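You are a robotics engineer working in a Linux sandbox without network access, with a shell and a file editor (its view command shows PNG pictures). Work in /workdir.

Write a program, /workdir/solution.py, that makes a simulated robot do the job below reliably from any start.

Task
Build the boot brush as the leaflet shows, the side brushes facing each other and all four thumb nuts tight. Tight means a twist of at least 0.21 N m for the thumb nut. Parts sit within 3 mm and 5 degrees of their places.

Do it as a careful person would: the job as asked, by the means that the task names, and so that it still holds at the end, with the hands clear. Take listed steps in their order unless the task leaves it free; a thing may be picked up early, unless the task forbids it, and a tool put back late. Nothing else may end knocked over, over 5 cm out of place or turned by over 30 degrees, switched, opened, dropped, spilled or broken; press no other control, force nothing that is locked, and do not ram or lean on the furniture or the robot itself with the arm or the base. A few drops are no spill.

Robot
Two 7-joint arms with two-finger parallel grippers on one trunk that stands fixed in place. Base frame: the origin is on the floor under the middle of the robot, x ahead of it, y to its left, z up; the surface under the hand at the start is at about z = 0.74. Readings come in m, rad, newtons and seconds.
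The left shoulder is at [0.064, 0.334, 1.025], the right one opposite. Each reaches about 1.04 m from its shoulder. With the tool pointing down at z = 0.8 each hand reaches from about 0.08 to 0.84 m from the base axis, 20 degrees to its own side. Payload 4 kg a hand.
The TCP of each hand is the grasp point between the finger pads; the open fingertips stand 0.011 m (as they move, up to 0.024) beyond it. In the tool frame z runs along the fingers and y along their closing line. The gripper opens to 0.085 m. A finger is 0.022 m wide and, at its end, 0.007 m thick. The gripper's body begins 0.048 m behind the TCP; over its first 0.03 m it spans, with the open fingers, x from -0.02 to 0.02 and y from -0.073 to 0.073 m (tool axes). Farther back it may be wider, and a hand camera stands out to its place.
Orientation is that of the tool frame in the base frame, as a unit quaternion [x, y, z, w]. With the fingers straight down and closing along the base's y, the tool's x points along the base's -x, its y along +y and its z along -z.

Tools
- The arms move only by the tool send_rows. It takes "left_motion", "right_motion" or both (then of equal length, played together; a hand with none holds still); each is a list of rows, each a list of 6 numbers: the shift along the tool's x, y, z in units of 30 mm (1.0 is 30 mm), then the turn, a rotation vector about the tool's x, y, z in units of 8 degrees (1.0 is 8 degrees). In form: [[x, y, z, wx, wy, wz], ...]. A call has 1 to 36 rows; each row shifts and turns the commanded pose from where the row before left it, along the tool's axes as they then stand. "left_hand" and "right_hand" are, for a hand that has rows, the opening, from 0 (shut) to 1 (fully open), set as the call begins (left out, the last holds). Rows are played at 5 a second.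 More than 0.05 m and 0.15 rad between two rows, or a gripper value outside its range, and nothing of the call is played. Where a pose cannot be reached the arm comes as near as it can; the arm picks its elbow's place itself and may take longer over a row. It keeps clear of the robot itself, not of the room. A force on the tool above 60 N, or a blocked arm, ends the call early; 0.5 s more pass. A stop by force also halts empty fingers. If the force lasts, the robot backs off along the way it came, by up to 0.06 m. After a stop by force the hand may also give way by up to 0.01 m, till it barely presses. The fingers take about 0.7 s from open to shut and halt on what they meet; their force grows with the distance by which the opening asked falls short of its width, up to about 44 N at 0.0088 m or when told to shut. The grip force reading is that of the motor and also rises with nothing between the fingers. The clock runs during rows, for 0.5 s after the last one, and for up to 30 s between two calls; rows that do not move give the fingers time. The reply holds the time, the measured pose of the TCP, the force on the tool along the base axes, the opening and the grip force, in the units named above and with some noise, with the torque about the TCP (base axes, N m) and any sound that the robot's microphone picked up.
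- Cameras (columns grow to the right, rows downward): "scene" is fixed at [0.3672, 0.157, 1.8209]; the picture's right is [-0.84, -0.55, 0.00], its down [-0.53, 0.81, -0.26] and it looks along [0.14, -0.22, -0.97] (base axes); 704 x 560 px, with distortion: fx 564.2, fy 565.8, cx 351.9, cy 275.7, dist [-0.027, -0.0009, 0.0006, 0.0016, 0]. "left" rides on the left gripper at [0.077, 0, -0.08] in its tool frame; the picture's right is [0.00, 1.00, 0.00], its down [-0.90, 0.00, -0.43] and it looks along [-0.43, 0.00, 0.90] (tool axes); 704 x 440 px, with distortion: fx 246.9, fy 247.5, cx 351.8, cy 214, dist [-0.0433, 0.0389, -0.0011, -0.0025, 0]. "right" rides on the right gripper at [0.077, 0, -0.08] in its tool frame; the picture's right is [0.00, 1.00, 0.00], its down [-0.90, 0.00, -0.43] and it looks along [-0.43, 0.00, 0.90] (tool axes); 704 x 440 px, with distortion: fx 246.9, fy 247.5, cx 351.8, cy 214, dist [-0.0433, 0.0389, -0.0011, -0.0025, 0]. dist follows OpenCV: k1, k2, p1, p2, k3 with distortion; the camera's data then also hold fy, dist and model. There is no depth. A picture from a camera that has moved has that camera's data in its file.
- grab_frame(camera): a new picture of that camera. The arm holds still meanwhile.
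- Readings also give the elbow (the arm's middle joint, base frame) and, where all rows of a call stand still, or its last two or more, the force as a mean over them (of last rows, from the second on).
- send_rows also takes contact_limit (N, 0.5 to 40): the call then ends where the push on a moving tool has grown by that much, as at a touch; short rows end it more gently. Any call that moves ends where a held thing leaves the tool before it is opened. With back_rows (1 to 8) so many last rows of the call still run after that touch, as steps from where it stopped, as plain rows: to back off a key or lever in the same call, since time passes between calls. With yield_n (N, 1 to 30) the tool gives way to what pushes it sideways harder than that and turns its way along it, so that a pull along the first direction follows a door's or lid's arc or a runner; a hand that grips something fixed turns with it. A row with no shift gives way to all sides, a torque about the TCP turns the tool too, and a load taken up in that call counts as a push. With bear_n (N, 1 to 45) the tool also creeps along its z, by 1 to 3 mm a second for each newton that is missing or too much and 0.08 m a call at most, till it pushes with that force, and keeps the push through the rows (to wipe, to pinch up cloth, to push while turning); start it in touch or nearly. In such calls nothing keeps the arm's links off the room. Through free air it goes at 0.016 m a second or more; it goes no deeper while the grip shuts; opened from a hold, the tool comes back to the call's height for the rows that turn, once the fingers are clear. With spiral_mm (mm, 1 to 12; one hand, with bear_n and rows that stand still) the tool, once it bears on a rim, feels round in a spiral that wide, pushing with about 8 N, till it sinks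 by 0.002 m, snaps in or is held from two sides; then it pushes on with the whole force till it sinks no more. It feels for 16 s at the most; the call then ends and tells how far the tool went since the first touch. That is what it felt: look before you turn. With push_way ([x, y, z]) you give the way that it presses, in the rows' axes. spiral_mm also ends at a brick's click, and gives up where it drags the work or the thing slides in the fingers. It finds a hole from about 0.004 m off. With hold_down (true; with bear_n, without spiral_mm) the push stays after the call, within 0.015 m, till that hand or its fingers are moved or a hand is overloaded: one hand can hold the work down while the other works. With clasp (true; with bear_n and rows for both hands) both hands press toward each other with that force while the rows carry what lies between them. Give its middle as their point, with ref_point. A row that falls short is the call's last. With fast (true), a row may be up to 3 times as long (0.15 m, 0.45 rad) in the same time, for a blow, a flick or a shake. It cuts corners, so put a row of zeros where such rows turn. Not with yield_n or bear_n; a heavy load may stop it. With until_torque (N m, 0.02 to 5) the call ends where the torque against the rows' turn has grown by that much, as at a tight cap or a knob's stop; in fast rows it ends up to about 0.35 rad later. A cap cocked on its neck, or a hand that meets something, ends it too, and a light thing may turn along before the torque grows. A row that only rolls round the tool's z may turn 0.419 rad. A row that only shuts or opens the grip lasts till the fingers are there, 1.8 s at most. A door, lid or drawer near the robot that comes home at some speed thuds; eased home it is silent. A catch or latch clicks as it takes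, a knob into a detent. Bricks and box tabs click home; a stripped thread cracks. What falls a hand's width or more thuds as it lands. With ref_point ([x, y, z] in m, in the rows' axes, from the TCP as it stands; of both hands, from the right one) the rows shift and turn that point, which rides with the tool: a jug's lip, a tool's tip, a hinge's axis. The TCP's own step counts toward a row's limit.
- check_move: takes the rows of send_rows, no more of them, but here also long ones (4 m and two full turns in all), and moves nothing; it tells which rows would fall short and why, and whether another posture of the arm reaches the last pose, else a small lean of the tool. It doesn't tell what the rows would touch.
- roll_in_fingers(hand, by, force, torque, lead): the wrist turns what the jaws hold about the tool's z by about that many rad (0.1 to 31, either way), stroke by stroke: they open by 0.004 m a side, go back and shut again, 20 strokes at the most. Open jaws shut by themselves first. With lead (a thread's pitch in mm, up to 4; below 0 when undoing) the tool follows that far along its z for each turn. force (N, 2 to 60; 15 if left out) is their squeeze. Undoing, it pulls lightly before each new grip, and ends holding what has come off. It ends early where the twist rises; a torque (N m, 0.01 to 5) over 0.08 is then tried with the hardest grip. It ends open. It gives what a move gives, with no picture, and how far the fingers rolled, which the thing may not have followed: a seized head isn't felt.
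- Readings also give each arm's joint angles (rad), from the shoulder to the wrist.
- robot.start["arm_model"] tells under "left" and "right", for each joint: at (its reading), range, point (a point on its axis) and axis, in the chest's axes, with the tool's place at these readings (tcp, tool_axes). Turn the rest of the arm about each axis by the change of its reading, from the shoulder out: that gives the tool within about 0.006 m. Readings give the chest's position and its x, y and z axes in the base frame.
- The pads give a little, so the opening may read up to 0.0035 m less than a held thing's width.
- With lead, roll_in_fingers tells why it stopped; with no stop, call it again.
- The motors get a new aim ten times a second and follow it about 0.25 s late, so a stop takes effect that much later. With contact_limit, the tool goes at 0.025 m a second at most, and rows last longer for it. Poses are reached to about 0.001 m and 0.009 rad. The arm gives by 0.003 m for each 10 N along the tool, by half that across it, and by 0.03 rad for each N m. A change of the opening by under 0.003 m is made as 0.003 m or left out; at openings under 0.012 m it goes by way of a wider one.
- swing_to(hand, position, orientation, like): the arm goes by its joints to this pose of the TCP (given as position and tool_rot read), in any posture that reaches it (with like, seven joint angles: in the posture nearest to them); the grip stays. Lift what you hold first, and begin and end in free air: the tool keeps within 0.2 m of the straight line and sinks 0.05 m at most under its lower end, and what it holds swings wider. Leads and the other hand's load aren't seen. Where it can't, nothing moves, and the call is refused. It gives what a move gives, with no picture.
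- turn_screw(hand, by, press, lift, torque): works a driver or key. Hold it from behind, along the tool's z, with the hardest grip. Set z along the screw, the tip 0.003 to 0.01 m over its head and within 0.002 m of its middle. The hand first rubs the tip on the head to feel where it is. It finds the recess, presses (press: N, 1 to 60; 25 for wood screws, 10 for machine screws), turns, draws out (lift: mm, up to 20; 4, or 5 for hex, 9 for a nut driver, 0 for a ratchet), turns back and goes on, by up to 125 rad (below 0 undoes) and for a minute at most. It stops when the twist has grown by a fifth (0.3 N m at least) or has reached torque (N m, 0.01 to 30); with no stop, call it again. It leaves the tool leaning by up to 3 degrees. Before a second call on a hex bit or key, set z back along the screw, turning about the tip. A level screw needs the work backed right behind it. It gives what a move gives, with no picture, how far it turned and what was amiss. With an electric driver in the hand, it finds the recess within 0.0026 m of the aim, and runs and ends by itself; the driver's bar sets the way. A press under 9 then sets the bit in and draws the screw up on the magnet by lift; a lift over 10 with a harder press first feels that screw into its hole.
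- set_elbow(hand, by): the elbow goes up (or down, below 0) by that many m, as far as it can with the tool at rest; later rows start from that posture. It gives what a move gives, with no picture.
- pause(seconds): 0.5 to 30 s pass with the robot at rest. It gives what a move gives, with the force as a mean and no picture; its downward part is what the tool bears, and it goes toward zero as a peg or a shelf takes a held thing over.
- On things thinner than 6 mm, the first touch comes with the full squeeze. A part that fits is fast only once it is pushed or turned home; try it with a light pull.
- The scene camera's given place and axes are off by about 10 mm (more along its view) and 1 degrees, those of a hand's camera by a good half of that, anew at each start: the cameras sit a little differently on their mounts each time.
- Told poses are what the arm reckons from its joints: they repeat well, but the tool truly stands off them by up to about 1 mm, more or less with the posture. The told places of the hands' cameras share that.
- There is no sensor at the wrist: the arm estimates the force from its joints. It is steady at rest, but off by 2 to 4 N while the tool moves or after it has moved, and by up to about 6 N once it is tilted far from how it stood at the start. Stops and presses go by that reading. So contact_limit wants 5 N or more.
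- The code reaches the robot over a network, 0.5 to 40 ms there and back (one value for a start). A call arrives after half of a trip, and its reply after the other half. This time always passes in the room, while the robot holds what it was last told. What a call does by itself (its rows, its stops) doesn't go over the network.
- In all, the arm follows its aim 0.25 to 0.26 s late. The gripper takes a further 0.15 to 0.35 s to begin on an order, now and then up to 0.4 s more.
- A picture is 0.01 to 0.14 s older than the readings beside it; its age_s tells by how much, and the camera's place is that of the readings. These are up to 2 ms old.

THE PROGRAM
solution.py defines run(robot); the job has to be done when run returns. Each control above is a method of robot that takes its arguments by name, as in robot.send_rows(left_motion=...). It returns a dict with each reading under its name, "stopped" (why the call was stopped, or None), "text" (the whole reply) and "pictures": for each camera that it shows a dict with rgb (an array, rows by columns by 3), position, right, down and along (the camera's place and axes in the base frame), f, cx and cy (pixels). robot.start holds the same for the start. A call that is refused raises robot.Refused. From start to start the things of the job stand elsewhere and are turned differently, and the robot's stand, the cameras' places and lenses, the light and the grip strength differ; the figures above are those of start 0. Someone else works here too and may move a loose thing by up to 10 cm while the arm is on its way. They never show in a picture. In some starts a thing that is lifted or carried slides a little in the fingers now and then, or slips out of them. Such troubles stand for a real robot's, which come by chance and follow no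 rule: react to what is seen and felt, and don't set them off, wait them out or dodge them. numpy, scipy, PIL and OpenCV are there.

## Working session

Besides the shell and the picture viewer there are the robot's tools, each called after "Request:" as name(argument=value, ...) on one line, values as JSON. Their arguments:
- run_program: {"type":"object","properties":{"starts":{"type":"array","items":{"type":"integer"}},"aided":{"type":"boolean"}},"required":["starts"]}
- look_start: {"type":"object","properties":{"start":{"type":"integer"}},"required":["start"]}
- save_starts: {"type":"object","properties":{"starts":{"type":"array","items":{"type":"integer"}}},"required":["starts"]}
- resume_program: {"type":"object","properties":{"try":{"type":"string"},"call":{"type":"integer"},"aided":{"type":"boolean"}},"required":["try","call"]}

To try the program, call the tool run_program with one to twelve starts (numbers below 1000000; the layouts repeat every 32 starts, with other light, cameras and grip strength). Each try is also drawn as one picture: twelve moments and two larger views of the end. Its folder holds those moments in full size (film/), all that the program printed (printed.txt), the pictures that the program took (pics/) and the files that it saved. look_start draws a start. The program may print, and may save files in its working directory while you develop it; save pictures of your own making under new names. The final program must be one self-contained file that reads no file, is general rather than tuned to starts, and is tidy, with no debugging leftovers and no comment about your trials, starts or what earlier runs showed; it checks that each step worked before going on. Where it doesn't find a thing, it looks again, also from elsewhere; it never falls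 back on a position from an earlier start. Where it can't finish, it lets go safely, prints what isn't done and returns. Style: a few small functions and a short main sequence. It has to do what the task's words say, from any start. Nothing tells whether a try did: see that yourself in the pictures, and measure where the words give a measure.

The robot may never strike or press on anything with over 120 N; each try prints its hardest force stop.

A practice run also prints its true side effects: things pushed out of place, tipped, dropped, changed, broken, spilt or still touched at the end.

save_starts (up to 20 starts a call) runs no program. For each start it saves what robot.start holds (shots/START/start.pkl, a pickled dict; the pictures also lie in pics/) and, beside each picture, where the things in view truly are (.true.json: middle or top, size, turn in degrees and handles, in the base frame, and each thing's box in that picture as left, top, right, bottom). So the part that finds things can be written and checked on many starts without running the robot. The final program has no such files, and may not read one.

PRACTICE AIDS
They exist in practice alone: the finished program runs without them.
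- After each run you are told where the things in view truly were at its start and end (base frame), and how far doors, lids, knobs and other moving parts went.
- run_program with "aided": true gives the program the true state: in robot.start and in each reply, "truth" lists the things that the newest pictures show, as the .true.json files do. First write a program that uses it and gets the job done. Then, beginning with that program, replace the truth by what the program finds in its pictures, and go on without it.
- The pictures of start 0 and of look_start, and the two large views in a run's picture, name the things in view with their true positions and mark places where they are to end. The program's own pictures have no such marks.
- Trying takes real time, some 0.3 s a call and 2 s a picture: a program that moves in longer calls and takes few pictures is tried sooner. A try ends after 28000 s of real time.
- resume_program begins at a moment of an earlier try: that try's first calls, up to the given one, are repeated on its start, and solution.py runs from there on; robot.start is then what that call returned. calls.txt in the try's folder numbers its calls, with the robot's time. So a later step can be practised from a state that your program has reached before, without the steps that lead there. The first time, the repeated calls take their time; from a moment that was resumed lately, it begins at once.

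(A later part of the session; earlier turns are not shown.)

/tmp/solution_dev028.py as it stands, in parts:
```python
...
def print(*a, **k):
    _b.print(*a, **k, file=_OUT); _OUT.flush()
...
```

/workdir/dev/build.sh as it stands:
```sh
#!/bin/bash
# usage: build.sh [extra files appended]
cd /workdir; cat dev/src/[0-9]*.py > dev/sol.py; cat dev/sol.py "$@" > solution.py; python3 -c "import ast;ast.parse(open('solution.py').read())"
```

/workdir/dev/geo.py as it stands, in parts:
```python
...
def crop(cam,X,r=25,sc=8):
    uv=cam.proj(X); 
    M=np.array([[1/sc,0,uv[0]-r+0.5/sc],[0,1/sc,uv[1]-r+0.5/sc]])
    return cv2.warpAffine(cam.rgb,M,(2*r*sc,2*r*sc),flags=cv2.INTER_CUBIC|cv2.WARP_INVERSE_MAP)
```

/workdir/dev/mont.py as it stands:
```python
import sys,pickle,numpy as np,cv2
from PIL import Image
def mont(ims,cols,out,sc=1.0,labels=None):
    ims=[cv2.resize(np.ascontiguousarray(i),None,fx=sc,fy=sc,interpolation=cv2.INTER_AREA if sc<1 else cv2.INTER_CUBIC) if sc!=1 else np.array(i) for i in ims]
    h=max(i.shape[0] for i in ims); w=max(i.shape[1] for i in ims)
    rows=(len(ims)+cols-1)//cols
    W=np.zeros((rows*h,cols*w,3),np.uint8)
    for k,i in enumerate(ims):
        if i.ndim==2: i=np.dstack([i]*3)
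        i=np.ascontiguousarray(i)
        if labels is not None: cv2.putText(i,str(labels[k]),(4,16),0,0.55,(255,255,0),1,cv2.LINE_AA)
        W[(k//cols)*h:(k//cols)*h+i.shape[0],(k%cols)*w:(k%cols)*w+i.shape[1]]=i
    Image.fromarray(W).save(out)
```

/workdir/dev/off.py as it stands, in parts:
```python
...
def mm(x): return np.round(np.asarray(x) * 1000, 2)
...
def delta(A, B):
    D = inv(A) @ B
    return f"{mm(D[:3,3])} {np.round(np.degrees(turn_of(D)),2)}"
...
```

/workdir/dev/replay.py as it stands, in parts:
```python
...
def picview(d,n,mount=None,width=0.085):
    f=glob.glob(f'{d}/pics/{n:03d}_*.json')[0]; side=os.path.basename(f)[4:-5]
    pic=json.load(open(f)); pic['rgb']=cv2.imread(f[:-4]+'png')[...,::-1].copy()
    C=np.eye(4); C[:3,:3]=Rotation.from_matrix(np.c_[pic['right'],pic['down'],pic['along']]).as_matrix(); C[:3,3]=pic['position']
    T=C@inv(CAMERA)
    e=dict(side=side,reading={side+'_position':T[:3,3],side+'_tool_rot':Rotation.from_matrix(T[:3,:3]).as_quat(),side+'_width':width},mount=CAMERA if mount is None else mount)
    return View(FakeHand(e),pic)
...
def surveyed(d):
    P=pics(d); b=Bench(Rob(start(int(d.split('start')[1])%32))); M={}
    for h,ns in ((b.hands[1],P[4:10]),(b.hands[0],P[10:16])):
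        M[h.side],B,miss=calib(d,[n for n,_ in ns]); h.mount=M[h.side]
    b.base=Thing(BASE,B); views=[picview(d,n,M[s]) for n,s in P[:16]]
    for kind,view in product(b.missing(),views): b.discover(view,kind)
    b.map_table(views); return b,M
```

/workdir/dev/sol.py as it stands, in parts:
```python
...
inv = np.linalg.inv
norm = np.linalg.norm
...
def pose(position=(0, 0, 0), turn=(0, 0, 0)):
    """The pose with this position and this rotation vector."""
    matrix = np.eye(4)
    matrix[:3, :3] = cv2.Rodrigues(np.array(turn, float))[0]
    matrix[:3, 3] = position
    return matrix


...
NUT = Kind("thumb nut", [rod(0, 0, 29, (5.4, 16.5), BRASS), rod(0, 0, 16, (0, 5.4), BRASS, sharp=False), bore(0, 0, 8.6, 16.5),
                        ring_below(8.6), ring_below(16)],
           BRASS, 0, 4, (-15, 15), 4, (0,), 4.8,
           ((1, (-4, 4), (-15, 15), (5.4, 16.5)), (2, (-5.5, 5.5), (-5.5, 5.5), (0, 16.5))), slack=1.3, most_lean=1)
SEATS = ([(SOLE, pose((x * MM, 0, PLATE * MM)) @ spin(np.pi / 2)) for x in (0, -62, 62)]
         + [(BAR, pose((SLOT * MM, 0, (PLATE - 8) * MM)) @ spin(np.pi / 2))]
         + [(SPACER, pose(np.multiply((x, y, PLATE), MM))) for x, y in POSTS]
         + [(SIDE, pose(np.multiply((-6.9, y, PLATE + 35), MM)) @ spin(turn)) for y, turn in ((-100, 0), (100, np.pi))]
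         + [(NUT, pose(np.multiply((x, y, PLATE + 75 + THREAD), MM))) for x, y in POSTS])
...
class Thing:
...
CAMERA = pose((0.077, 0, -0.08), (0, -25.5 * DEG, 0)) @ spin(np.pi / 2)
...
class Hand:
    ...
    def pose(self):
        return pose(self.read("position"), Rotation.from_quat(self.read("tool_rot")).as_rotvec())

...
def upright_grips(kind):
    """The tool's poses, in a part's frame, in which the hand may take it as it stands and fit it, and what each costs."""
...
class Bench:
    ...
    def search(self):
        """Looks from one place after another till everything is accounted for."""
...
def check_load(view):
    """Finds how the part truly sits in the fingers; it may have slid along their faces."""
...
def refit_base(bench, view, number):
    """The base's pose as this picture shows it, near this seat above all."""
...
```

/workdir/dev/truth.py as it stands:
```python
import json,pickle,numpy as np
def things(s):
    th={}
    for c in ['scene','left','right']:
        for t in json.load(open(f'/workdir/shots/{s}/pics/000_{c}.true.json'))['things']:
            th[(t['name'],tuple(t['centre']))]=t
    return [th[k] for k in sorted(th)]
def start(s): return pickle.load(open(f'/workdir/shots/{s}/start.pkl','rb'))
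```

```bash
cd /workdir && cat > solution.py <<'EOF'
import numpy as np
def show(tag, r):
    print(tag, r.get('time'), np.round(np.array(r['right_position'])*1000,1), 'w', r['right_width'], 'F', r['right_force'], r.get('stopped'))
def truth(r):
    for t in r.get('truth') or []:
        if 'nut' in t['name']: print('   ', t['centre'], t['tilt'])
def run(robot):
    show('start', robot.start); print([l for l in robot.start.get('text','').split('\n') if ':' not in l or 'ound' in l])
    r = robot.grab_frame(camera='right'); truth(r)
    r = robot.pause(seconds=1); show('p', r)
    r = robot.grab_frame(camera='right'); truth(r)
EOF
cat dev/src/30_vision.py | sed -n 1,260p
```

```text
# ---------------------------------------------------------------- vision

CAMERA = pose((0.077, 0, -0.08), (0, -25.5 * DEG, 0)) @ spin(np.pi / 2)
ON_TABLE = np.array([10 * MM, 10 * MM, 0, 0, 0, 10 * DEG])
BASE_ROUGH = np.array([2.5 * MM, 2.5 * MM, 1 * MM, 0.1 * DEG, 0.1 * DEG, 1 * DEG])
BASE_FINE = np.array([1 * MM, 1 * MM, 0.7 * MM, 0.1 * DEG, 0.1 * DEG, 0.3 * DEG])
STEPS = np.diag([6 * MM] * 3 + [8 * DEG] * 3)
BURNT_OUT = 249


def agreement_table():
    """How well each seen colour (column) speaks for a shape's colour (row)."""
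    table = np.full((HOLE + 1, HOLE + 1), -1.0)
    np.fill_diagonal(table, 1)
    for drawn, seen, value in [(BLACK, WOOD, 0.5), (BLACK, WHITE, 0), (BLACK, BLUE, -0.4), (BLACK, RUST, 0),
                               (RUST, WOOD, 0.2), (RUST, BLACK, 0.5), (RUST, BLUE, -0.4), (RUST, WHITE, 0),
                               (WOOD, WHITE, 0.2), (WOOD, RUST, 0), (WOOD, BLACK, -0.3), (WOOD, BRASS, -0.3),
                               (BRASS, BLACK, 0), (BRASS, WOOD, 0.6), (BRASS, WHITE, 0.4), (BRASS, GREEN, 0),
                               (BRASS, RUST, 0), (GREEN, BLACK, 0.3), (GREEN, WHITE, 0), (WHITE, WOOD, -0.3),
                               (STEEL, WHITE, 1), (STEEL, BLUE, -0.2)]:
        table[drawn, seen] = value
    table[HOLE] = 0.5
    table[HOLE, [BLUE, GREEN]] = 0
    table[:, UNSEEN] = table[UNSEEN] = 0
    return table


AGREEMENT = agreement_table()


def colours_of(rgb):
    """Names each pixel's colour. The blue table is the reference for light and colour cast; beyond it, all is UNSEEN."""
    logs = np.log(cv2.GaussianBlur(rgb.astype(np.float32), (0, 0), 0.7) + 8)
    red, green, blue = logs.transpose(2, 0, 1)
    tones = np.dstack([red - blue, green - (red + blue) / 2, logs.mean(2)])
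    lit = tones[tones[..., 2] > np.percentile(tones[..., 2], 45)]
    table = np.median(lit[lit[:, 0] < np.percentile(lit[:, 0], 4) + 0.1], axis=0)
    warm, greenish, light = (tones - table).transpose(2, 0, 1)
    rules = [((light < -1.35) & (warm < 1), BLACK),
             ((warm > 0.4) & (greenish > 0.06 + 0.08 * warm) & (warm + light / 4 > 0.4), BRASS),
             ((warm < 0.5) & (greenish > 0.05) & (light < 0), GREEN),
             ((warm < 0.15) & (red < np.log(BURNT_OUT + 8)), BLUE), ((light < -0.95) & (warm < 0.9), BLACK),
             (warm + 2 * np.maximum(greenish, 0) < 0.48, WHITE), (warm < 1, WOOD)]
    colours = np.select(*zip(*rules), RUST).astype(np.uint8)
    return colours * outline_of(cv2.erode(np.isin(colours, (BLUE, GREEN)).astype(np.uint8), np.ones((9, 9))), 9)


def outline_of(mask, pen=1):
    """The mask's convex hull, filled."""
    hull = np.zeros(mask.shape, np.uint8)
    if mask.any():
        cv2.fillConvexPoly(hull, cv2.convexHull(cv2.findNonZero(mask.astype(np.uint8))), 1)
    return cv2.dilate(hull, np.ones((pen, pen)))


class View:
    """A hand camera's picture, with the tool's pose as it was taken."""

    def __init__(self, hand, picture):
        self.hand, self.rgb = hand, picture["rgb"].astype(np.float32)
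        self.focal = np.array([picture["f"], picture["fy"]])
        self.centre = np.array([picture["cx"], picture["cy"]])
        self.lens = np.array(picture["dist"], float)
        axes = Rotation.from_matrix(np.c_[picture["right"], picture["down"], picture["along"]])
        self.tool = pose(hand.pose[:3, 3], axes.as_rotvec()) @ pose(turn=-turn_of(CAMERA))
        self.colours = colours_of(picture["rgb"])
        self.fingers = fingers(hand.width)

    @property
    def camera(self):
        return self.tool @ self.hand.mount

    @property
    def load(self):
        return carried(self.tool, [self.hand.load] if self.hand.load else [])

    def distort(self, flat):
        k1, k2, p1, p2, k3 = self.lens
        x, y = flat.T
        r = np.minimum(x * x + y * y, 2.5)
        gain = 1 + r * (k1 + r * (k2 + r * k3))
        return np.c_[x * gain + 2 * p1 * x * y + p2 * (r + 2 * x * x), y * gain + 2 * p2 * x * y + p1 * (r + 2 * y * y)]

    def pixels(self, local):
        """The pixels of points that are given in the camera's frame."""
        flat = np.clip(local[:, :2] / np.maximum(local[:, 2:], 5 * MM), -8, 8)
        return self.distort(flat) * self.focal + self.centre

    def project(self, points):
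        return self.pixels(apply(inv(self.camera), points))

    def on_level(self, pixels, z):
        """Where the rays of these pixels meet the height z."""
        seen = (np.asarray(pixels, float) - self.centre) / self.focal
        flat = seen.copy()
        for _ in range(15):
            flat += 0.7 * (seen - self.distort(flat))
        rays = np.c_[flat, np.ones(len(flat))] @ self.camera[:3, :3].T
        eye = self.camera[:3, 3]
        return eye + rays * ((z - eye[2]) / np.minimum(rays[:, 2:], -0.05))

    def draw(self, solids, frame):
        """The solids' colours as the camera would see them, and the window of the picture that they lie in."""
        local = apply(inv(self.camera) @ frame, np.concatenate([solid.corners for solid in solids]))
        pixels, ranges = self.pixels(local), norm(local, axis=1)
        limits = self.colours.shape[::-1]
        low = np.clip(pixels.min(0) - 6, 0, np.subtract(limits, 1)).astype(int)
        high = np.clip(pixels.max(0) + 7, low + 1, limits).astype(int)
        drawing = np.zeros((high - low)[::-1], np.uint8)
        ends = np.cumsum([len(solid.corners) for solid in solids])
        spans = [(slice(end - len(solid.corners), end), solid.colour) for end, solid in zip(ends, solids) if solid.colour]
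        for span, colour in sorted(spans, key=lambda item: -ranges[item[0]].max()):
            cv2.fillConvexPoly(drawing, cv2.convexHull(((pixels[span] - low) * 16).astype(np.int32)), colour, shift=4)
        return drawing, (slice(low[1], high[1]), slice(low[0], high[0]))

    def without(self, things=(), margin=2):
        """The picture's colours, with the fingers and these things made UNSEEN."""
        cover = np.zeros_like(self.colours)
        for solids, frame in [(self.fingers, self.tool)] + [(thing.kind.solids, thing.pose) for thing in things]:
            drawing, window = self.draw(solids, frame)
            cover[window] |= drawing
        return np.where(cv2.dilate(cover, np.ones((2 * margin + 1,) * 2, np.uint8)) > 0, UNSEEN, self.colours)


def climb(score, frame, steps, pivot, rounds):
    """Moves the frame, by ever smaller multiples of the steps, to where the score is highest. Gives both."""
    best, offset = score(frame), np.zeros(6)
    for scale in 0.5 ** np.arange(rounds):
        for _ in range(6):
            before = best
            for step, sign in product(steps, (scale, -scale)):
                value = score(nudged(frame, offset + sign * step, pivot))
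                if value > best:
                    best, offset = value, offset + sign * step
            if best == before:
                break
    return nudged(frame, offset, pivot), best


def match_colours(view, colours, kind, frame, steps, pivot, rounds=4):
    """Moves the shape to where its colours agree best with the picture."""
    def score(trial):
        drawing, window = view.draw(kind.solids, trial)
        return AGREEMENT[drawing, colours[window]].sum() * norm(apply(trial, kind.middle) - view.camera[:3, 3]) ** 1.5

    return climb(score, frame, steps, pivot, rounds)


def likeness(view, colours, kind, frame):
    """The shape's agreement with the picture (up to 1), the share of it that is seen, and the share of ground round it."""
    drawing, window = view.draw(kind.solids, frame)
    seen = colours[window]
    inside = (drawing > 0) & (seen != UNSEEN)
    near, far = (cv2.dilate(drawing, np.ones((size, size), np.uint8)) > 0 for size in (5, 11))
    ring = seen[far & ~near & (seen != UNSEEN)]
    whole = cv2.contourArea(cv2.convexHull(view.project(apply(frame, kind.corners)).astype(np.float32)))
    return (AGREEMENT[drawing, seen].sum() / max(inside.sum(), 1), inside.sum() / max(whole, 1),
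            np.isin(ring, (BLUE, GREEN)).sum() / max(len(ring), 1))


def edges_in_sight(view, kind, frame, others):
    """The samples of the shape's edges that show in the picture, their pixels and their outward directions there."""
    eye = apply(inv(frame), view.camera[:3, 3])
    edges = kind.edges
    facing = [((eye - edges[:, :3]) * edges[:, k:k + 3]).sum(1) > 0 for k in (6, 9)]
    shows = (facing[0] != facing[1]) | (facing[0] & (edges[:, 13] > 0))
    edges = edges[np.where(np.isin(edges[:, 12], (HOLE, UNSEEN)), facing[1], shows)]
    for solids, place in [(kind.solids, frame), (view.fingers, view.tool)] + [(o.kind.solids, o.pose) for o in others]:
        into = inv(place) @ frame
        for solid in solids:
            if solid.colour not in (HOLE, UNSEEN) and len(edges):
                edges = edges[~solid.hides(apply(into, edges[:, :3]), apply(into, eye))]
    pixels = view.project(apply(frame, edges[:, :3]))
    along = unit(view.project(apply(frame, edges[:, :3] + 0.2 * MM * edges[:, 3:6])) - pixels)
    inside = ((pixels > 8) & (pixels < np.subtract(view.colours.shape[::-1], 9))).all(1)
    return edges[inside], pixels[inside], (along[:, ::-1] * (1, -1))[inside]


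def seek_edges(view, pixels, normals, reach):
    """How far off, along its normal, the picture's edge lies from each pixel, and how clear that edge is."""
    offsets = np.arange(-reach - 2, reach + 2.01, 0.25)
    profile = 0
    for aside in (-0.8, 0, 0.8):
        spots = (pixels + aside * normals[:, ::-1] * (1, -1))[:, None] + offsets[:, None] * normals[:, None]
        profile = profile + cv2.remap(view.rgb, spots.astype(np.float32), None, cv2.INTER_CUBIC) / 3
    slope, offsets = norm(profile[:, 4:] - profile[:, :-4], axis=2), offsets[2:-2]
    peaks = (slope >= np.roll(slope, 1, 1)) & (slope >= np.roll(slope, -1, 1)) & (abs(offsets) <= reach)
    merit = np.where(peaks, np.sqrt(slope) * np.exp(-0.7 * (offsets / reach) ** 2), 0)
    best = merit.argmax(1)
    strength = np.where(merit.max(1) > 0, slope[np.arange(len(best)), best], 0)
    weights = np.maximum(slope - 0.7 * strength[:, None], 0) * (abs(offsets - offsets[best, None]) <= 1.25)
    return weights @ offsets / np.maximum(weights.sum(1), 1e-9), np.clip((strength - 3) / 12, 0, 1)


def edge_pairs(view, kind, frame, others, reach):
    """Points on the shape's edges, the pixels where they are found, the normals there, and weights."""
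    edges, pixels, normals = edges_in_sight(view, kind, frame, others)
    offsets, weights = seek_edges(view, pixels, normals, reach) if len(edges) else (np.zeros(0), np.zeros(0))
    return edges[:, :3], pixels + offsets[:, None] * normals, normals, weights


def solve(misses, weights, guess, spread, tolerance):
    """Robust least squares over the pixel misses; the spread says how far each unknown may be from zero."""
    free = np.flatnonzero(spread)
    for _ in range(4):
        miss = misses(guess)
        slopes = np.array([(misses(guess + 1e-5 * np.eye(len(guess))[k]) - miss) / 1e-5 for k in free])
        trust = weights / (1 + (miss / tolerance) ** 2) ** 2
        prior = 1 / spread[free] ** 2
        guess = guess.copy()
        guess[free] -= np.linalg.solve((slopes * trust) @ slopes.T + np.diag(prior),
                                       (slopes * trust) @ miss + prior * guess[free])
    return guess


def edge_misses(views, pairs, frame):
    """By how many pixels the shape's edges, in this pose, miss those that were found."""
    return np.concatenate([((view.project(apply(frame, points)) - found) * normals).sum(1)
                           for view, (points, found, normals, _) in zip(views, pairs)])


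def fit_edges(views, kind, frame, spread, pivot=None, others=(), reaches=(4, 2.5, 1.5)):
    """Fits the shape's edges to the pictures. Gives its pose and the share of its edges that are found in place."""
    pivot = pose(frame[:3, 3]) if pivot is None else pivot
    step = np.zeros(6)

    def misses(trial):
        return edge_misses(views, pairs, nudged(frame, trial, pivot))

    for reach in reaches:
        pairs = [edge_pairs(view, kind, nudged(frame, step, pivot), others, reach) for view in views]
        weights = np.concatenate([pair[3] for pair in pairs])
        if len(weights) < 8:
            return frame, 0.0
        step = solve(misses, weights, step, spread, 0.6 * reach)
    return nudged(frame, step, pivot), np.mean((abs(misses(step)) < 0.8) & (weights > 0.2))


def best_shift(view, kind, frame, shifts, others=()):
    """The shape's pose after that one of the shifts which lays most of its edges on the picture's, best on the ground's."""
    edges, _, normals = edges_in_sight(view, kind, frame, others)
    ground = np.isin(view.colours, (BLUE, GREEN)).astype(np.float32)

    def cover(shift):
        local = apply(inv(view.camera) @ pose(shift) @ frame, edges[:, :3])
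        pixels = view.pixels(local)
        offsets, clarity = seek_edges(view, pixels, normals, 1.5)
        sides = cv2.remap(ground, np.float32([pixels - 3 * normals, pixels + 3 * normals]), None, cv2.INTER_LINEAR)
        return ((clarity * np.exp(-offsets ** 2) + 0.5 * abs(sides[0] - sides[1]) - 0.5) / local[:, 2]).sum()

    return pose(max(shifts, key=cover)) @ frame if len(edges) else frame


def shows_bar_end(grip):
    """Whether the mud bar's end on the camera's side lies well inside the picture with this grip."""
    ends = apply(inv(grip @ CAMERA), [(x * MM, 0, 54 * MM) for x in (-80, 80)])
    return (ends[:, 1] > -0.8 * ends[:, 2]).all()


def bar_slide(view, frame):
```

Request:
resume_program(try="049_start428", call=323, aided=true)

```text
start 428: the program ran to its end; ended at 894 s after 3 calls; force stops 0; side effects: none; picture: runs/052_start428/film.png
truly, at the start (base frame, m): boot brush base middle [0.53, 0.098, 0.79], turned -90.0 degrees; sole brush middle [0.484, 0.518, 0.759], turned -87.0 degrees; sole brush middle [0.425, 0.324, 0.759], turned -87.0 degrees; sole brush middle [0.607, 0.45, 0.759], turned -61.0 degrees; mud bar middle [0.776, 0.348, 0.771], turned -118.0 degrees; side brush middle [0.588, 0.296, 0.76], turned 86.0 degrees; side brush middle [0.577, -0.117, 0.76], turned 91.0 degrees; post spacer middle [0.446, -0.193, 0.757], turned -42.0 degrees; post spacer middle [0.783, -0.179, 0.757], turned -26.0 degrees; post spacer middle [0.369, 0.039, 0.757], turned 18.0 degrees; post spacer middle [0.404, -0.337, 0.757], turned -172.0 degrees; thumb nut middle [0.485, -0.247, 0.748], turned -78.0 degrees; thumb nut middle [0.803, -0.047, 0.748], turned -121.0 degrees; thumb nut middle [0.57, -0.222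, 0.748], turned -73.0 degrees; thumb nut middle [0.531, -0.362, 0.748], turned 135.0 degrees
truly, at the end (base frame, m): boot brush base middle [0.53, 0.098, 0.79], turned -90.0 degrees; sole brush middle [0.549, 0.098, 0.773], turned 90.0 degrees; sole brush middle [0.611, 0.097, 0.773], turned -90.0 degrees; sole brush middle [0.487, 0.098, 0.773], turned -90.0 degrees; mud bar middle [0.435, 0.099, 0.777], turned -90.0 degrees; side brush middle [0.542, 0.012, 0.809], turned 90.0 degrees; side brush middle [0.541, 0.183, 0.809], turned -90.0 degrees; post spacer middle [0.602, 0.198, 0.772], turned 17.0 degrees; post spacer middle [0.601, -0.002, 0.771], turned 17.0 degrees; post spacer middle [0.482, 0.198, 0.772], turned -144.0 degrees; thumb nut middle [0.485, -0.247, 0.748], turned -78.0 degrees; thumb nut middle [0.803, -0.047, 0.748], turned -121.0 degrees; thumb nut middle [0.452, 0.03, 0.768], turned 86.0 degrees; thumb nut middle [0.481, -0.002, 0.837], turned 141.0 degrees; bar block middle [0.775, 0.348, 0.753], turned -28.0 degrees
start 892.3 [482.3 199.8 868.9] w 0.0372 F [0.4, -0.3, 0.0] None
[]
    [0.485, -0.247, 0.748] 0
    [0.803, -0.047, 0.748] 0
    [0.452, 0.03, 0.768] 90
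    [0.481, -0.002, 0.837] 0
p 893.9 [482.3 199.8 868.9] w 0.0372 F [0.5, -0.4, -0.1] None
    [0.485, -0.247, 0.748] 0
    [0.803, -0.047, 0.748] 0
    [0.452, 0.03, 0.768] 90
    [0.481, -0.002, 0.837] 0
```

```bash
cd /workdir && bash dev/build.sh && cat dev/off.py && cat > dev/t100.py <<'EOF'
from replay import *
d='../runs/049_start428'
b,M=surveyed(d)
print('mount',delta(CAMERA,M['right']), 'base',show(b.base.pose))
b.fitted={n:Thing(k,s) for n,(k,s) in enumerate(SEATS) if n<10}
grips,costs=upright_grips(NUT); g=grips[costs.argmin()]
print('grip',show(g))
b.loose=[]
for ns,num in (((326,328),10),((360,362),11)):
    load=Thing(NUT,inv(g))
    for n in ns:
        v=picview(d,n,M['right'],0.0293); v.hand.load=load
        before=load.pose.copy()
        check_load(v)
        base=refit_base(b,v,num)
        t=base@SEATS[num][1]@inv(load.pose)
        print(n,'tool',mm(v.tool[:3,3]),'load',mm(load.pose[:3,3]),'slid',delta(np.eye(4),load.pose@inv(before)),'seat',mm((base@SEATS[num][1])[:3,3]),'target',mm(t[:3,3]))
EOF
cd dev && OMP_NUM_THREADS=1 python3 t100.py; cd ..; python3 -c "
from PIL import Image
im=Image.new('RGB',(1500,1200))
for i,n in enumerate(['326','328','360','362']):
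    p=Image.open(f'runs/049_start428/pics/{n}_right.png').convert('RGB').crop((295,195,420,295+0)).resize((750,600),Image.BICUBIC)
    im.paste(p,((i%2)*750,(i//2)*600))
im.save('/tmp/m1.png')"
```

```text
import sys,pickle,time; sys.path.insert(0,'/workdir/dev')
import numpy as np, cv2
from sol import *
import sol
from mont import mont
from truth import things as true_things, start
np.set_printoptions(precision=4, suppress=True, linewidth=200)
class Rob:
    def __init__(s,st): s.start=st
def overlay(view,things,sc=2,others=True,gr=False,win=None):
    im=cv2.resize(view.rgb.astype(np.uint8),None,fx=sc,fy=sc,interpolation=cv2.INTER_CUBIC)
    if gr:
        cs=cv2.findContours(cv2.resize((view.without(margin=0)==0).astype(np.uint8),None,fx=sc,fy=sc,interpolation=cv2.INTER_NEAREST),cv2.RETR_LIST,cv2.CHAIN_APPROX_NONE)[0]; cv2.drawContours(im,cs,-1,(255,255,0),1)
    for t in things:
        e,p,n=edges_in_sight(view,t.kind,t.pose,[o for o in things if o is not t] if others else [])
        for q in p: cv2.circle(im,tuple((((q+.5)*sc-.5)*16).astype(int)),12 if sc<4 else 20,(255,0,0),-1,cv2.LINE_AA,4)
    if win is not None:
        c,r=win; x,y=((np.array(c)+.5)*sc).astype(int); r=np.broadcast_to(r,2)
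        im=cv2.warpAffine(im,np.float32([[1,0,r[0]-x],[0,1,r[1]-y]]),(int(2*r[0]),int(2*r[1])))
    return im
PAL=np.array([[90,0,90],[60,100,200],[0,140,0],[230,180,120],[200,60,0],[0,0,0],[255,255,255],[255,230,0],[128,128,128],[50,50,50]],np.uint8)
class FakeHand(Hand):
    def __init__(s,e,mount=None):
        s.side=e['side']; s.reading=e['reading']; s.mount=e['mount'] if mount is None else mount; s.sign=1 if s.side=='left' else -1
        s.shoulder=np.array([0.064,0.334*s.sign,1.025]); s.load=None
def load(run):
    import glob
    d=glob.glob(f'/workdir/runs/{int(run):03d}_*')[0] if str(run).isdigit() else run
    L=pickle.load(open(d+'/views.pkl','rb')); V=[]
    return L
def mkview(e,mount=None):
    pic=dict(e['picture']); pic['rgb']=cv2.imdecode(np.frombuffer(e['png'],np.uint8),1)
    v=View(FakeHand(e,mount),pic); v.e=e; return v
def mm(x): return np.round(np.asarray(x) * 1000, 2)
def show(T): return f"{mm(T[:3,3])} h{np.degrees(heading(T)):.2f} s{np.degrees(slant(T)):.2f}"
def delta(A, B):
    D = inv(A) @ B
    return f"{mm(D[:3,3])} {np.round(np.degrees(turn_of(D)),2)}"
KINDS={'boot brush base':BASE,'sole brush':SOLE,'mud bar':BAR,'post spacer':SPACER,'side brush':SIDE,'thumb nut':NUT,'bar block':BLOCK}
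def from_truth(t):
    k=KINDS[t['name']]; yaw=np.radians(t['yaw']+{BASE:90,SIDE:-90,BLOCK:90}.get(k,0)); f=spin(yaw)
    f[:2,3]=np.array(t['centre'][:2])-apply(f,k.middle)[:2]; f[2,3]=t['foot_top_z'][0]-(.008 if k is BAR else 0); return Thing(k,k.resting(np.array(t['centre']),yaw,-6) if k is SIDE and t['tilt']==6 else f)
def layout(s):
    th=[from_truth(t) for t in true_things(s) if t['name'] in KINDS and t['name']!='bar block']
    th+=[Thing(BLOCK,t.pose) for t in th if t.kind is BAR]
    return th
BYNAME={k.name:k for k in (BASE,SOLE,BAR,BLOCK,SPACER,SIDE,NUT)}
import glob
def views_of(d):
    L=pickle.load(open(d+'/views.pkl','rb')); M={e['side']:e['final_mount'] for e in L if 'final_mount' in e}
    return [mkview(e,M.get(e['side'])) for e in L]
def survey_dirs(): return sorted(glob.glob('/workdir/runs/019*')+glob.glob('/workdir/runs/020*'))
def racked(s):
    th=layout(s%32)
    return [Thing(RACK,t.pose) if t.kind is BLOCK else t for t in th if t.kind is not BAR]
def err(kind,a,b):
    d=norm((apply(a,kind.middle)-apply(b,kind.middle))[:2])*1000
    r=abs(wrap((heading(a)-heading(b))*2*np.pi/kind.period))*kind.period/2/np.pi/DEG if kind.period else 0
    return d,r
def view_of(d,k):
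    L=pickle.load(open(d+'/views.pkl','rb')); M={e['side']:e['final_mount'] for e in L if 'final_mount' in e}
    return mkview(L[k],M.get(L[k]['side']))
def true_of(e,kind):
    n={'spacer':'post spacer','base':'boot brush base'}.get(kind.name,kind.name)
    return [t for t in e['truth'] if t['name']==n]
def true_thing(e,kind,near):
    t=min(true_of(e,kind),key=lambda t:norm(np.array(t['centre'])-near)); k=BAR if kind is RACK else kind
    f=spin(np.radians(t['yaw']+{BASE:90,SIDE:-90,BLOCK:90}.get(k,0))); f[:3,3]=np.array(t['centre'])-apply(f,k.middle); return Thing(kind,f),t
mount [-3.05  2.06 -2.05] [ 0.02 -0.35 -0.1 ] base [548.72  97.9  740.  ] h-0.19 s0.00
grip [-0.   0.  28.4] h180.00 s180.00
326 tool [480.51  -2.88 898.71] load [ 0.31  0.19 28.63] slid [0.34 0.16 0.23] [-0.05 -0.05 -0.  ] seat [480.27  -2.22 835.94] target [480.6   -2.4  864.57]
328 tool [479.73  -2.54 896.47] load [ 0.28  0.2  28.61] slid [-0.02 -0.01 -0.02] [-0.03 -0.03 -0.  ] seat [480.3   -2.45 836.17] target [480.62  -2.62 864.78]
360 tool [481.97 197.31 896.46] load [ 0.17  0.21 28.52] slid [0.17 0.18 0.12] [-0.05 -0.    0.  ] seat [481.11 197.61 835.87] target [481.29 197.49 864.39]
362 tool [480.71 197.99 898.05] load [-2.52  0.45 31.46] slid [-2.7   0.24  2.93] [ 0.    0.02 -0.01] seat [480.69 197.6  836.06] target [478.17 197.24 867.51]
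```

View /tmp/m1.png

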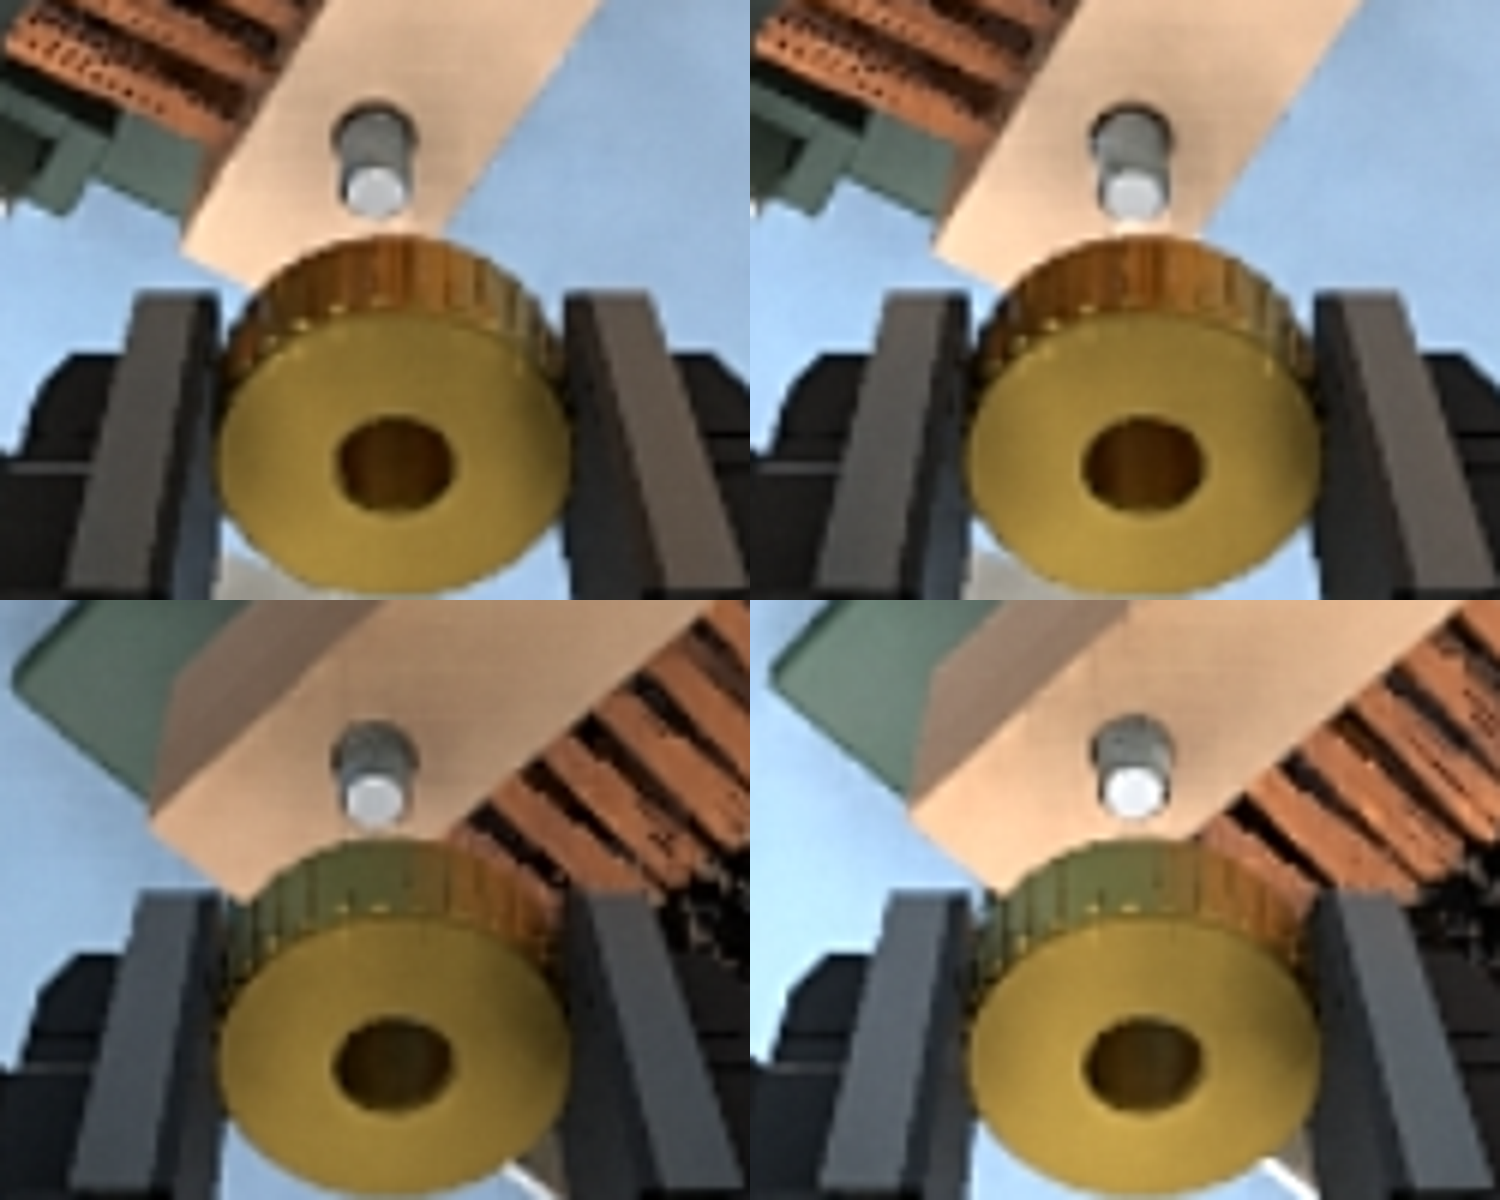

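```bash
cd /workdir && grep -H "check_load" runs/*/log.txt | grep "thumb nut\|spacer" > /tmp/cl.txt; wc -l /tmp/cl.txt; python3 - <<'EOF'
import re,numpy as np
rows=[]
for l in open('/tmp/cl.txt'):
    m=re.search(r'(runs/\S+)/log.txt:\s+check_load \[v(\d+).*?\] (thumb nut|spacer) slid\(tool axes\) \[([^\]]*)\] \[[^\]]*\] edges ([\d.]+)(.*)',l)
    if not m: continue
    s=np.array(m[4].split(),float)
    if np.linalg.norm(s)>1.2: print(m[1][5:],'v'+m[2],m[3],s,m[5],m[6][:60])
    rows.append(m[3])
print(len(rows), rows.count('spacer'))
EOF
ls runs/*/views.pkl | wc -l; du -sh runs; df -h /workdir | tail -1
```

```text
872 /tmp/cl.txt
021_start204 v42 spacer [-0.75 -0.08  1.99] 0.83  true-est [-0.01  0.66  1.47] yaw 12.0 tilt 0
021_start204 v52 spacer [-0.81  0.12  1.03] 0.83  true-est [ 1.13 -0.34  1.79] yaw -7.0 tilt 1
021_start204 v56 spacer [-0.35  0.17  1.36] 0.85  true-est [-0.06  0.57  1.03] yaw -104.0 tilt 0
021_start204 v61 spacer [-1.86 -0.05  0.29] 0.93  true-est [-0.6   0.18  0.01] yaw 14.0 tilt 1
021_start204 v107 thumb nut [-1.52  0.1   0.82] 0.88  true-est [0.24 0.5  1.16] yaw -175.0 tilt 0
021_start204 v125 thumb nut [-2.13 -0.1   4.01] 0.73  true-est [-0.19  0.57  4.49] yaw 30.0 tilt 180
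021_start204 v147 thumb nut [-1.22  0.13  0.36] 0.71  true-est [-0.07  0.71  0.  ] yaw -114.0 tilt 0
021_start206 v87 spacer [-1.45  0.14 -0.25] 0.78  true-est [ 0.18 -0.1   1.12] yaw 3.0 tilt 0
021_start207 v50 spacer [-0.49  0.16  1.11] 0.75  true-est [-0.01  1.78  1.68] yaw 44.0 tilt 0
021_start211 v39 spacer [-0.7   0.14  1.15] 0.84  true-est [-0.28 -0.28  1.32] yaw -41.0 tilt 0
021_start211 v63 spacer [-0.46  0.19  1.69] 0.8  true-est [ 0.01 -1.51  1.06] yaw -157.0 tilt 0
021_start211 v73 spacer [-1.97  0.26  1.96] 0.71  true-est [0.68 0.49 2.03] yaw -87.0 tilt 0
021_start211 v122 spacer [-1.54  0.15  0.8 ] 0.82  true-est [ 0.82 -1.52  1.27] yaw -120.0 tilt 0
021_start211 v168 thumb nut [-1.09  0.17  0.51] 0.83  true-est [-0.43  0.5   0.65] yaw -50.0 tilt 1
022_start215 v50 spacer [-0.61  0.02  1.11] 0.68  true-est [ 0.5  -0.39  1.56] yaw -4.0 tilt 0
022_start215 v59 spacer [ 1.69  0.15 -0.6 ] 0.68  true-est [-1.87  1.15 -0.79] yaw 145.0 tilt 1
022_start215 v91 thumb nut [-1.12  0.09  1.  ] 0.73  true-est [0.88 0.22 1.05] yaw 89.0 tilt 0
022_start222 v47 spacer [0.03 0.05 1.7 ] 0.85  true-est [0.99 0.3  1.07] yaw 98.0 tilt 0
022_start222 v75 thumb nut [-1.7   0.08  1.58] 0.73  true-est [1.51 1.05 2.02] yaw 163.0 tilt 0
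022_start223 v55 spacer [-0.61  0.34  1.54] 0.76  true-est [0.71 0.57 1.11] yaw -26.0 tilt 0
022_start223 v68 spacer [ 0.43  0.16 -1.6 ] 0.82  true-est [ 1.77 -2.1  -0.97] yaw -95.0 tilt 0
022_start223 v93 thumb nut [-0.8   0.3   1.01] 0.78  true-est [0.3  0.82 0.36] yaw 112.0 tilt 0
023_start239 v44 spacer [-0.29  0.22  1.51] 0.78  true-est [0.11 0.22 0.59] yaw 37.0 tilt 0
023_start239 v49 spacer [ 0.11 -0.14 -1.56] 0.84  true-est [-0.33 -0.42 -0.49] yaw 10.0 tilt 0
024_start256 v104 thumb nut [-1.34  0.15  2.08] 0.59  true-est [1.57 1.74 1.83] yaw -154.0 tilt 0
024_start256 v315 thumb nut [-0.31  0.05  1.42] 0.76  true-est [ 0.83 -0.53  1.47] yaw -2.0 tilt 0
024_start257 v59 spacer [ 1.34  0.16 -1.2 ] 0.7  true-est [ 0.9  -0.83 -0.6 ] yaw 93.0 tilt 0
024_start257 v60 spacer [-0.95  0.07  1.28] 0.75  true-est [ 0.07 -0.37 -0.23] yaw 93.0 tilt 0
024_start257 v79 thumb nut [-0.8   0.31  1.19] 0.77  true-est [0.57 1.08 1.94] yaw 128.0 tilt 0
024_start257 v89 thumb nut [-1.15  0.25  1.35] 0.71  true-est [ 1.37 -0.34  1.  ] yaw 175.0 tilt 0
024_start257 v96 thumb nut [-1.14  0.2   1.51] 0.76  true-est [1.5  0.49 1.66] yaw -36.0 tilt 0
024_start257 v103 thumb nut [-1.68  0.27  1.96] 0.61  true-est [ 2.1  -0.13  1.51] yaw -42.0 tilt 0
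024_start258 v68 spacer [-1.09  0.1   1.68] 0.82  true-est [0.49 0.67 2.06] yaw 7.0 tilt 0
024_start258 v88 thumb nut [-0.89  0.15  1.  ] 0.77  true-est [ 0.64 -1.17  1.06] yaw -71.0 tilt 1
024_start258 v105 thumb nut [-1.55  0.09  1.38] 0.89  true-est [1.04 0.47 1.63] yaw 87.0 tilt 0
024_start258 v120 thumb nut [-1.75  0.16  1.8 ] 0.69  true-est [ 1.33 -1.9   1.75] yaw -131.0 tilt 0
024_start258 v121 thumb nut [ 0.99  0.03 -1.02] 0.82  true-est [ 0.29 -0.28  0.13] yaw -131.0 tilt 0
024_start259 v38 spacer [0.57 0.24 1.74] 0.8  true-est [-0.5  -0.1   1.81] yaw -73.0 tilt 1
024_start259 v53 spacer [-1.97  0.19  1.75] 0.95  true-est [-0.45 -0.33  3.65] yaw -116.0 tilt 0
024_start260 v42 spacer [-0.97  0.19  1.34] 0.76  true-est [-0.2   0.36  1.12] yaw 177.0 tilt 0
024_start261 v56 spacer [ 0.65 -0.03 -1.3 ] 0.76  true-est [ 1.1  -0.67 -0.6 ] yaw -90.0 tilt 0
024_start261 v71 thumb nut [-1.93  0.24  0.67] 0.79  true-est [0.6  1.33 1.73] yaw 10.0 tilt 1
024_start261 v78 thumb nut [-0.89  0.24  1.15] 0.71  true-est [-0.1   1.06  1.3 ] yaw 145.0 tilt 0
024_start261 v96 thumb nut [-0.61  0.23  1.13] 0.79  true-est [0.7  1.09 1.79] yaw -178.0 tilt 0
024_start262 v56 spacer [ 0.57  0.07 -1.07] 0.7  true-est [-0.37 -1.44 -0.43] yaw -57.0 tilt 0
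024_start262 v58 spacer [ 0.84 -0.16 -1.5 ] 0.69  true-est [-0.32 -1.17  0.13] yaw -47.0 tilt 8
024_start262 v79 thumb nut [-1.38  0.16  2.17] 0.67  true-est [ 0.4  -0.07  2.52] yaw 178.0 tilt 0
024_start262 v113 thumb nut [ 0.27 -0.03 -2.08] 0.64  true-est [-0.1  -0.86 -0.93] yaw -96.0 tilt 1
024_start263 v41 spacer [-1.8   0.02  2.27] 0.79  true-est [0.67 0.02 1.74] yaw -114.0 tilt 1
024_start263 v42 spacer [ 0.66 -0.01 -1.23] 0.69  true-est [0.73 0.2  0.63] yaw -114.0 tilt 0
024_start263 v46 spacer [ 0.89 -0.05 -2.27] 0.75  true-est [ 0.34 -0.62 -1.2 ] yaw 45.0 tilt 0
024_start263 v52 spacer [ 0.83 -0.11 -0.97] 0.71  true-est [-0.68  0.52  0.01] yaw -29.0 tilt 0
024_start263 v56 spacer [ 1.04  0.09 -1.08] 0.76  true-est [-0.74  0.82 -0.6 ] yaw 30.0 tilt 0
024_start263 v71 thumb nut [-0.65  0.14  1.2 ] 0.86  true-est [1.09 0.73 0.65] yaw -43.0 tilt 1
024_start264 v58 spacer [-0.44  0.03  1.48] 0.9  true-est [ 0.07 -0.71  1.14] yaw 24.0 tilt 0
024_start264 v64 spacer [ 0.63  0.18 -1.12] 0.73  true-est [ 0.54 -0.87 -0.17] yaw -64.0 tilt 1
024_start264 v68 spacer [ 1.5   0.06 -1.93] 0.67  true-est [ 1.   -1.33 -1.76] yaw -131.0 tilt 0
024_start264 v98 thumb nut [-0.14  0.08  1.48] 0.7  true-est [ 0.79 -0.25  1.23] yaw -6.0 tilt 1
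024_start264 v127 thumb nut [-1.8   0.31  1.79] 0.81  true-est [1.28 0.52 1.64] yaw 26.0 tilt 0
024_start269 v69 spacer [0.72 0.15 1.38] 0.81  true-est [-0.01  0.21  0.73] yaw 93.0 tilt 0
024_start269 v105 thumb nut [-0.36  0.05  1.32] 0.71  true-est [-0.3  -0.71  0.37] yaw 0.0 tilt 0
024_start269 v116 thumb nut [ 0.98  0.01 -1.  ] 0.7  true-est [-0.71 -0.64  0.24] yaw -138.0 tilt 0
024_start278 v41 spacer [ 0.9   0.24 -1.21] 0.76  true-est [-0.46  0.04 -0.44] yaw 169.0 tilt 1
024_start278 v51 spacer [ 1.2   0.14 -0.79] 0.76  true-est [ 0.26 -1.19 -0.42] yaw 50.0 tilt 0
024_start278 v85 thumb nut [-0.94  0.33  1.29] 0.82  true-est [ 0.86 -0.82  0.94] yaw 26.0 tilt 0
028_start289 v108 thumb nut [-1.8   0.01 -0.74] 0.61  true-est [ 0.71 -0.52  0.91] yaw -45.0 tilt 0
028_start297 v68 thumb nut [-1.38  0.14  4.27] 0.83  true-est [1.93 0.85 1.83] yaw -59.0 tilt 0
030_start349 v92 thumb nut [-0.97  0.22 -0.74] 0.7  true-est [-0.03  0.22 -0.69] yaw 106.0 tilt 0
031_start330 v178 thumb nut [-1.15  0.25  4.72] 0.68  true-est [ 0.64 -0.4   1.77] yaw 105.0 tilt 0
872 449
125
7.5G	runs
/dev/vda        252G  9.5G   72G  12% /
```

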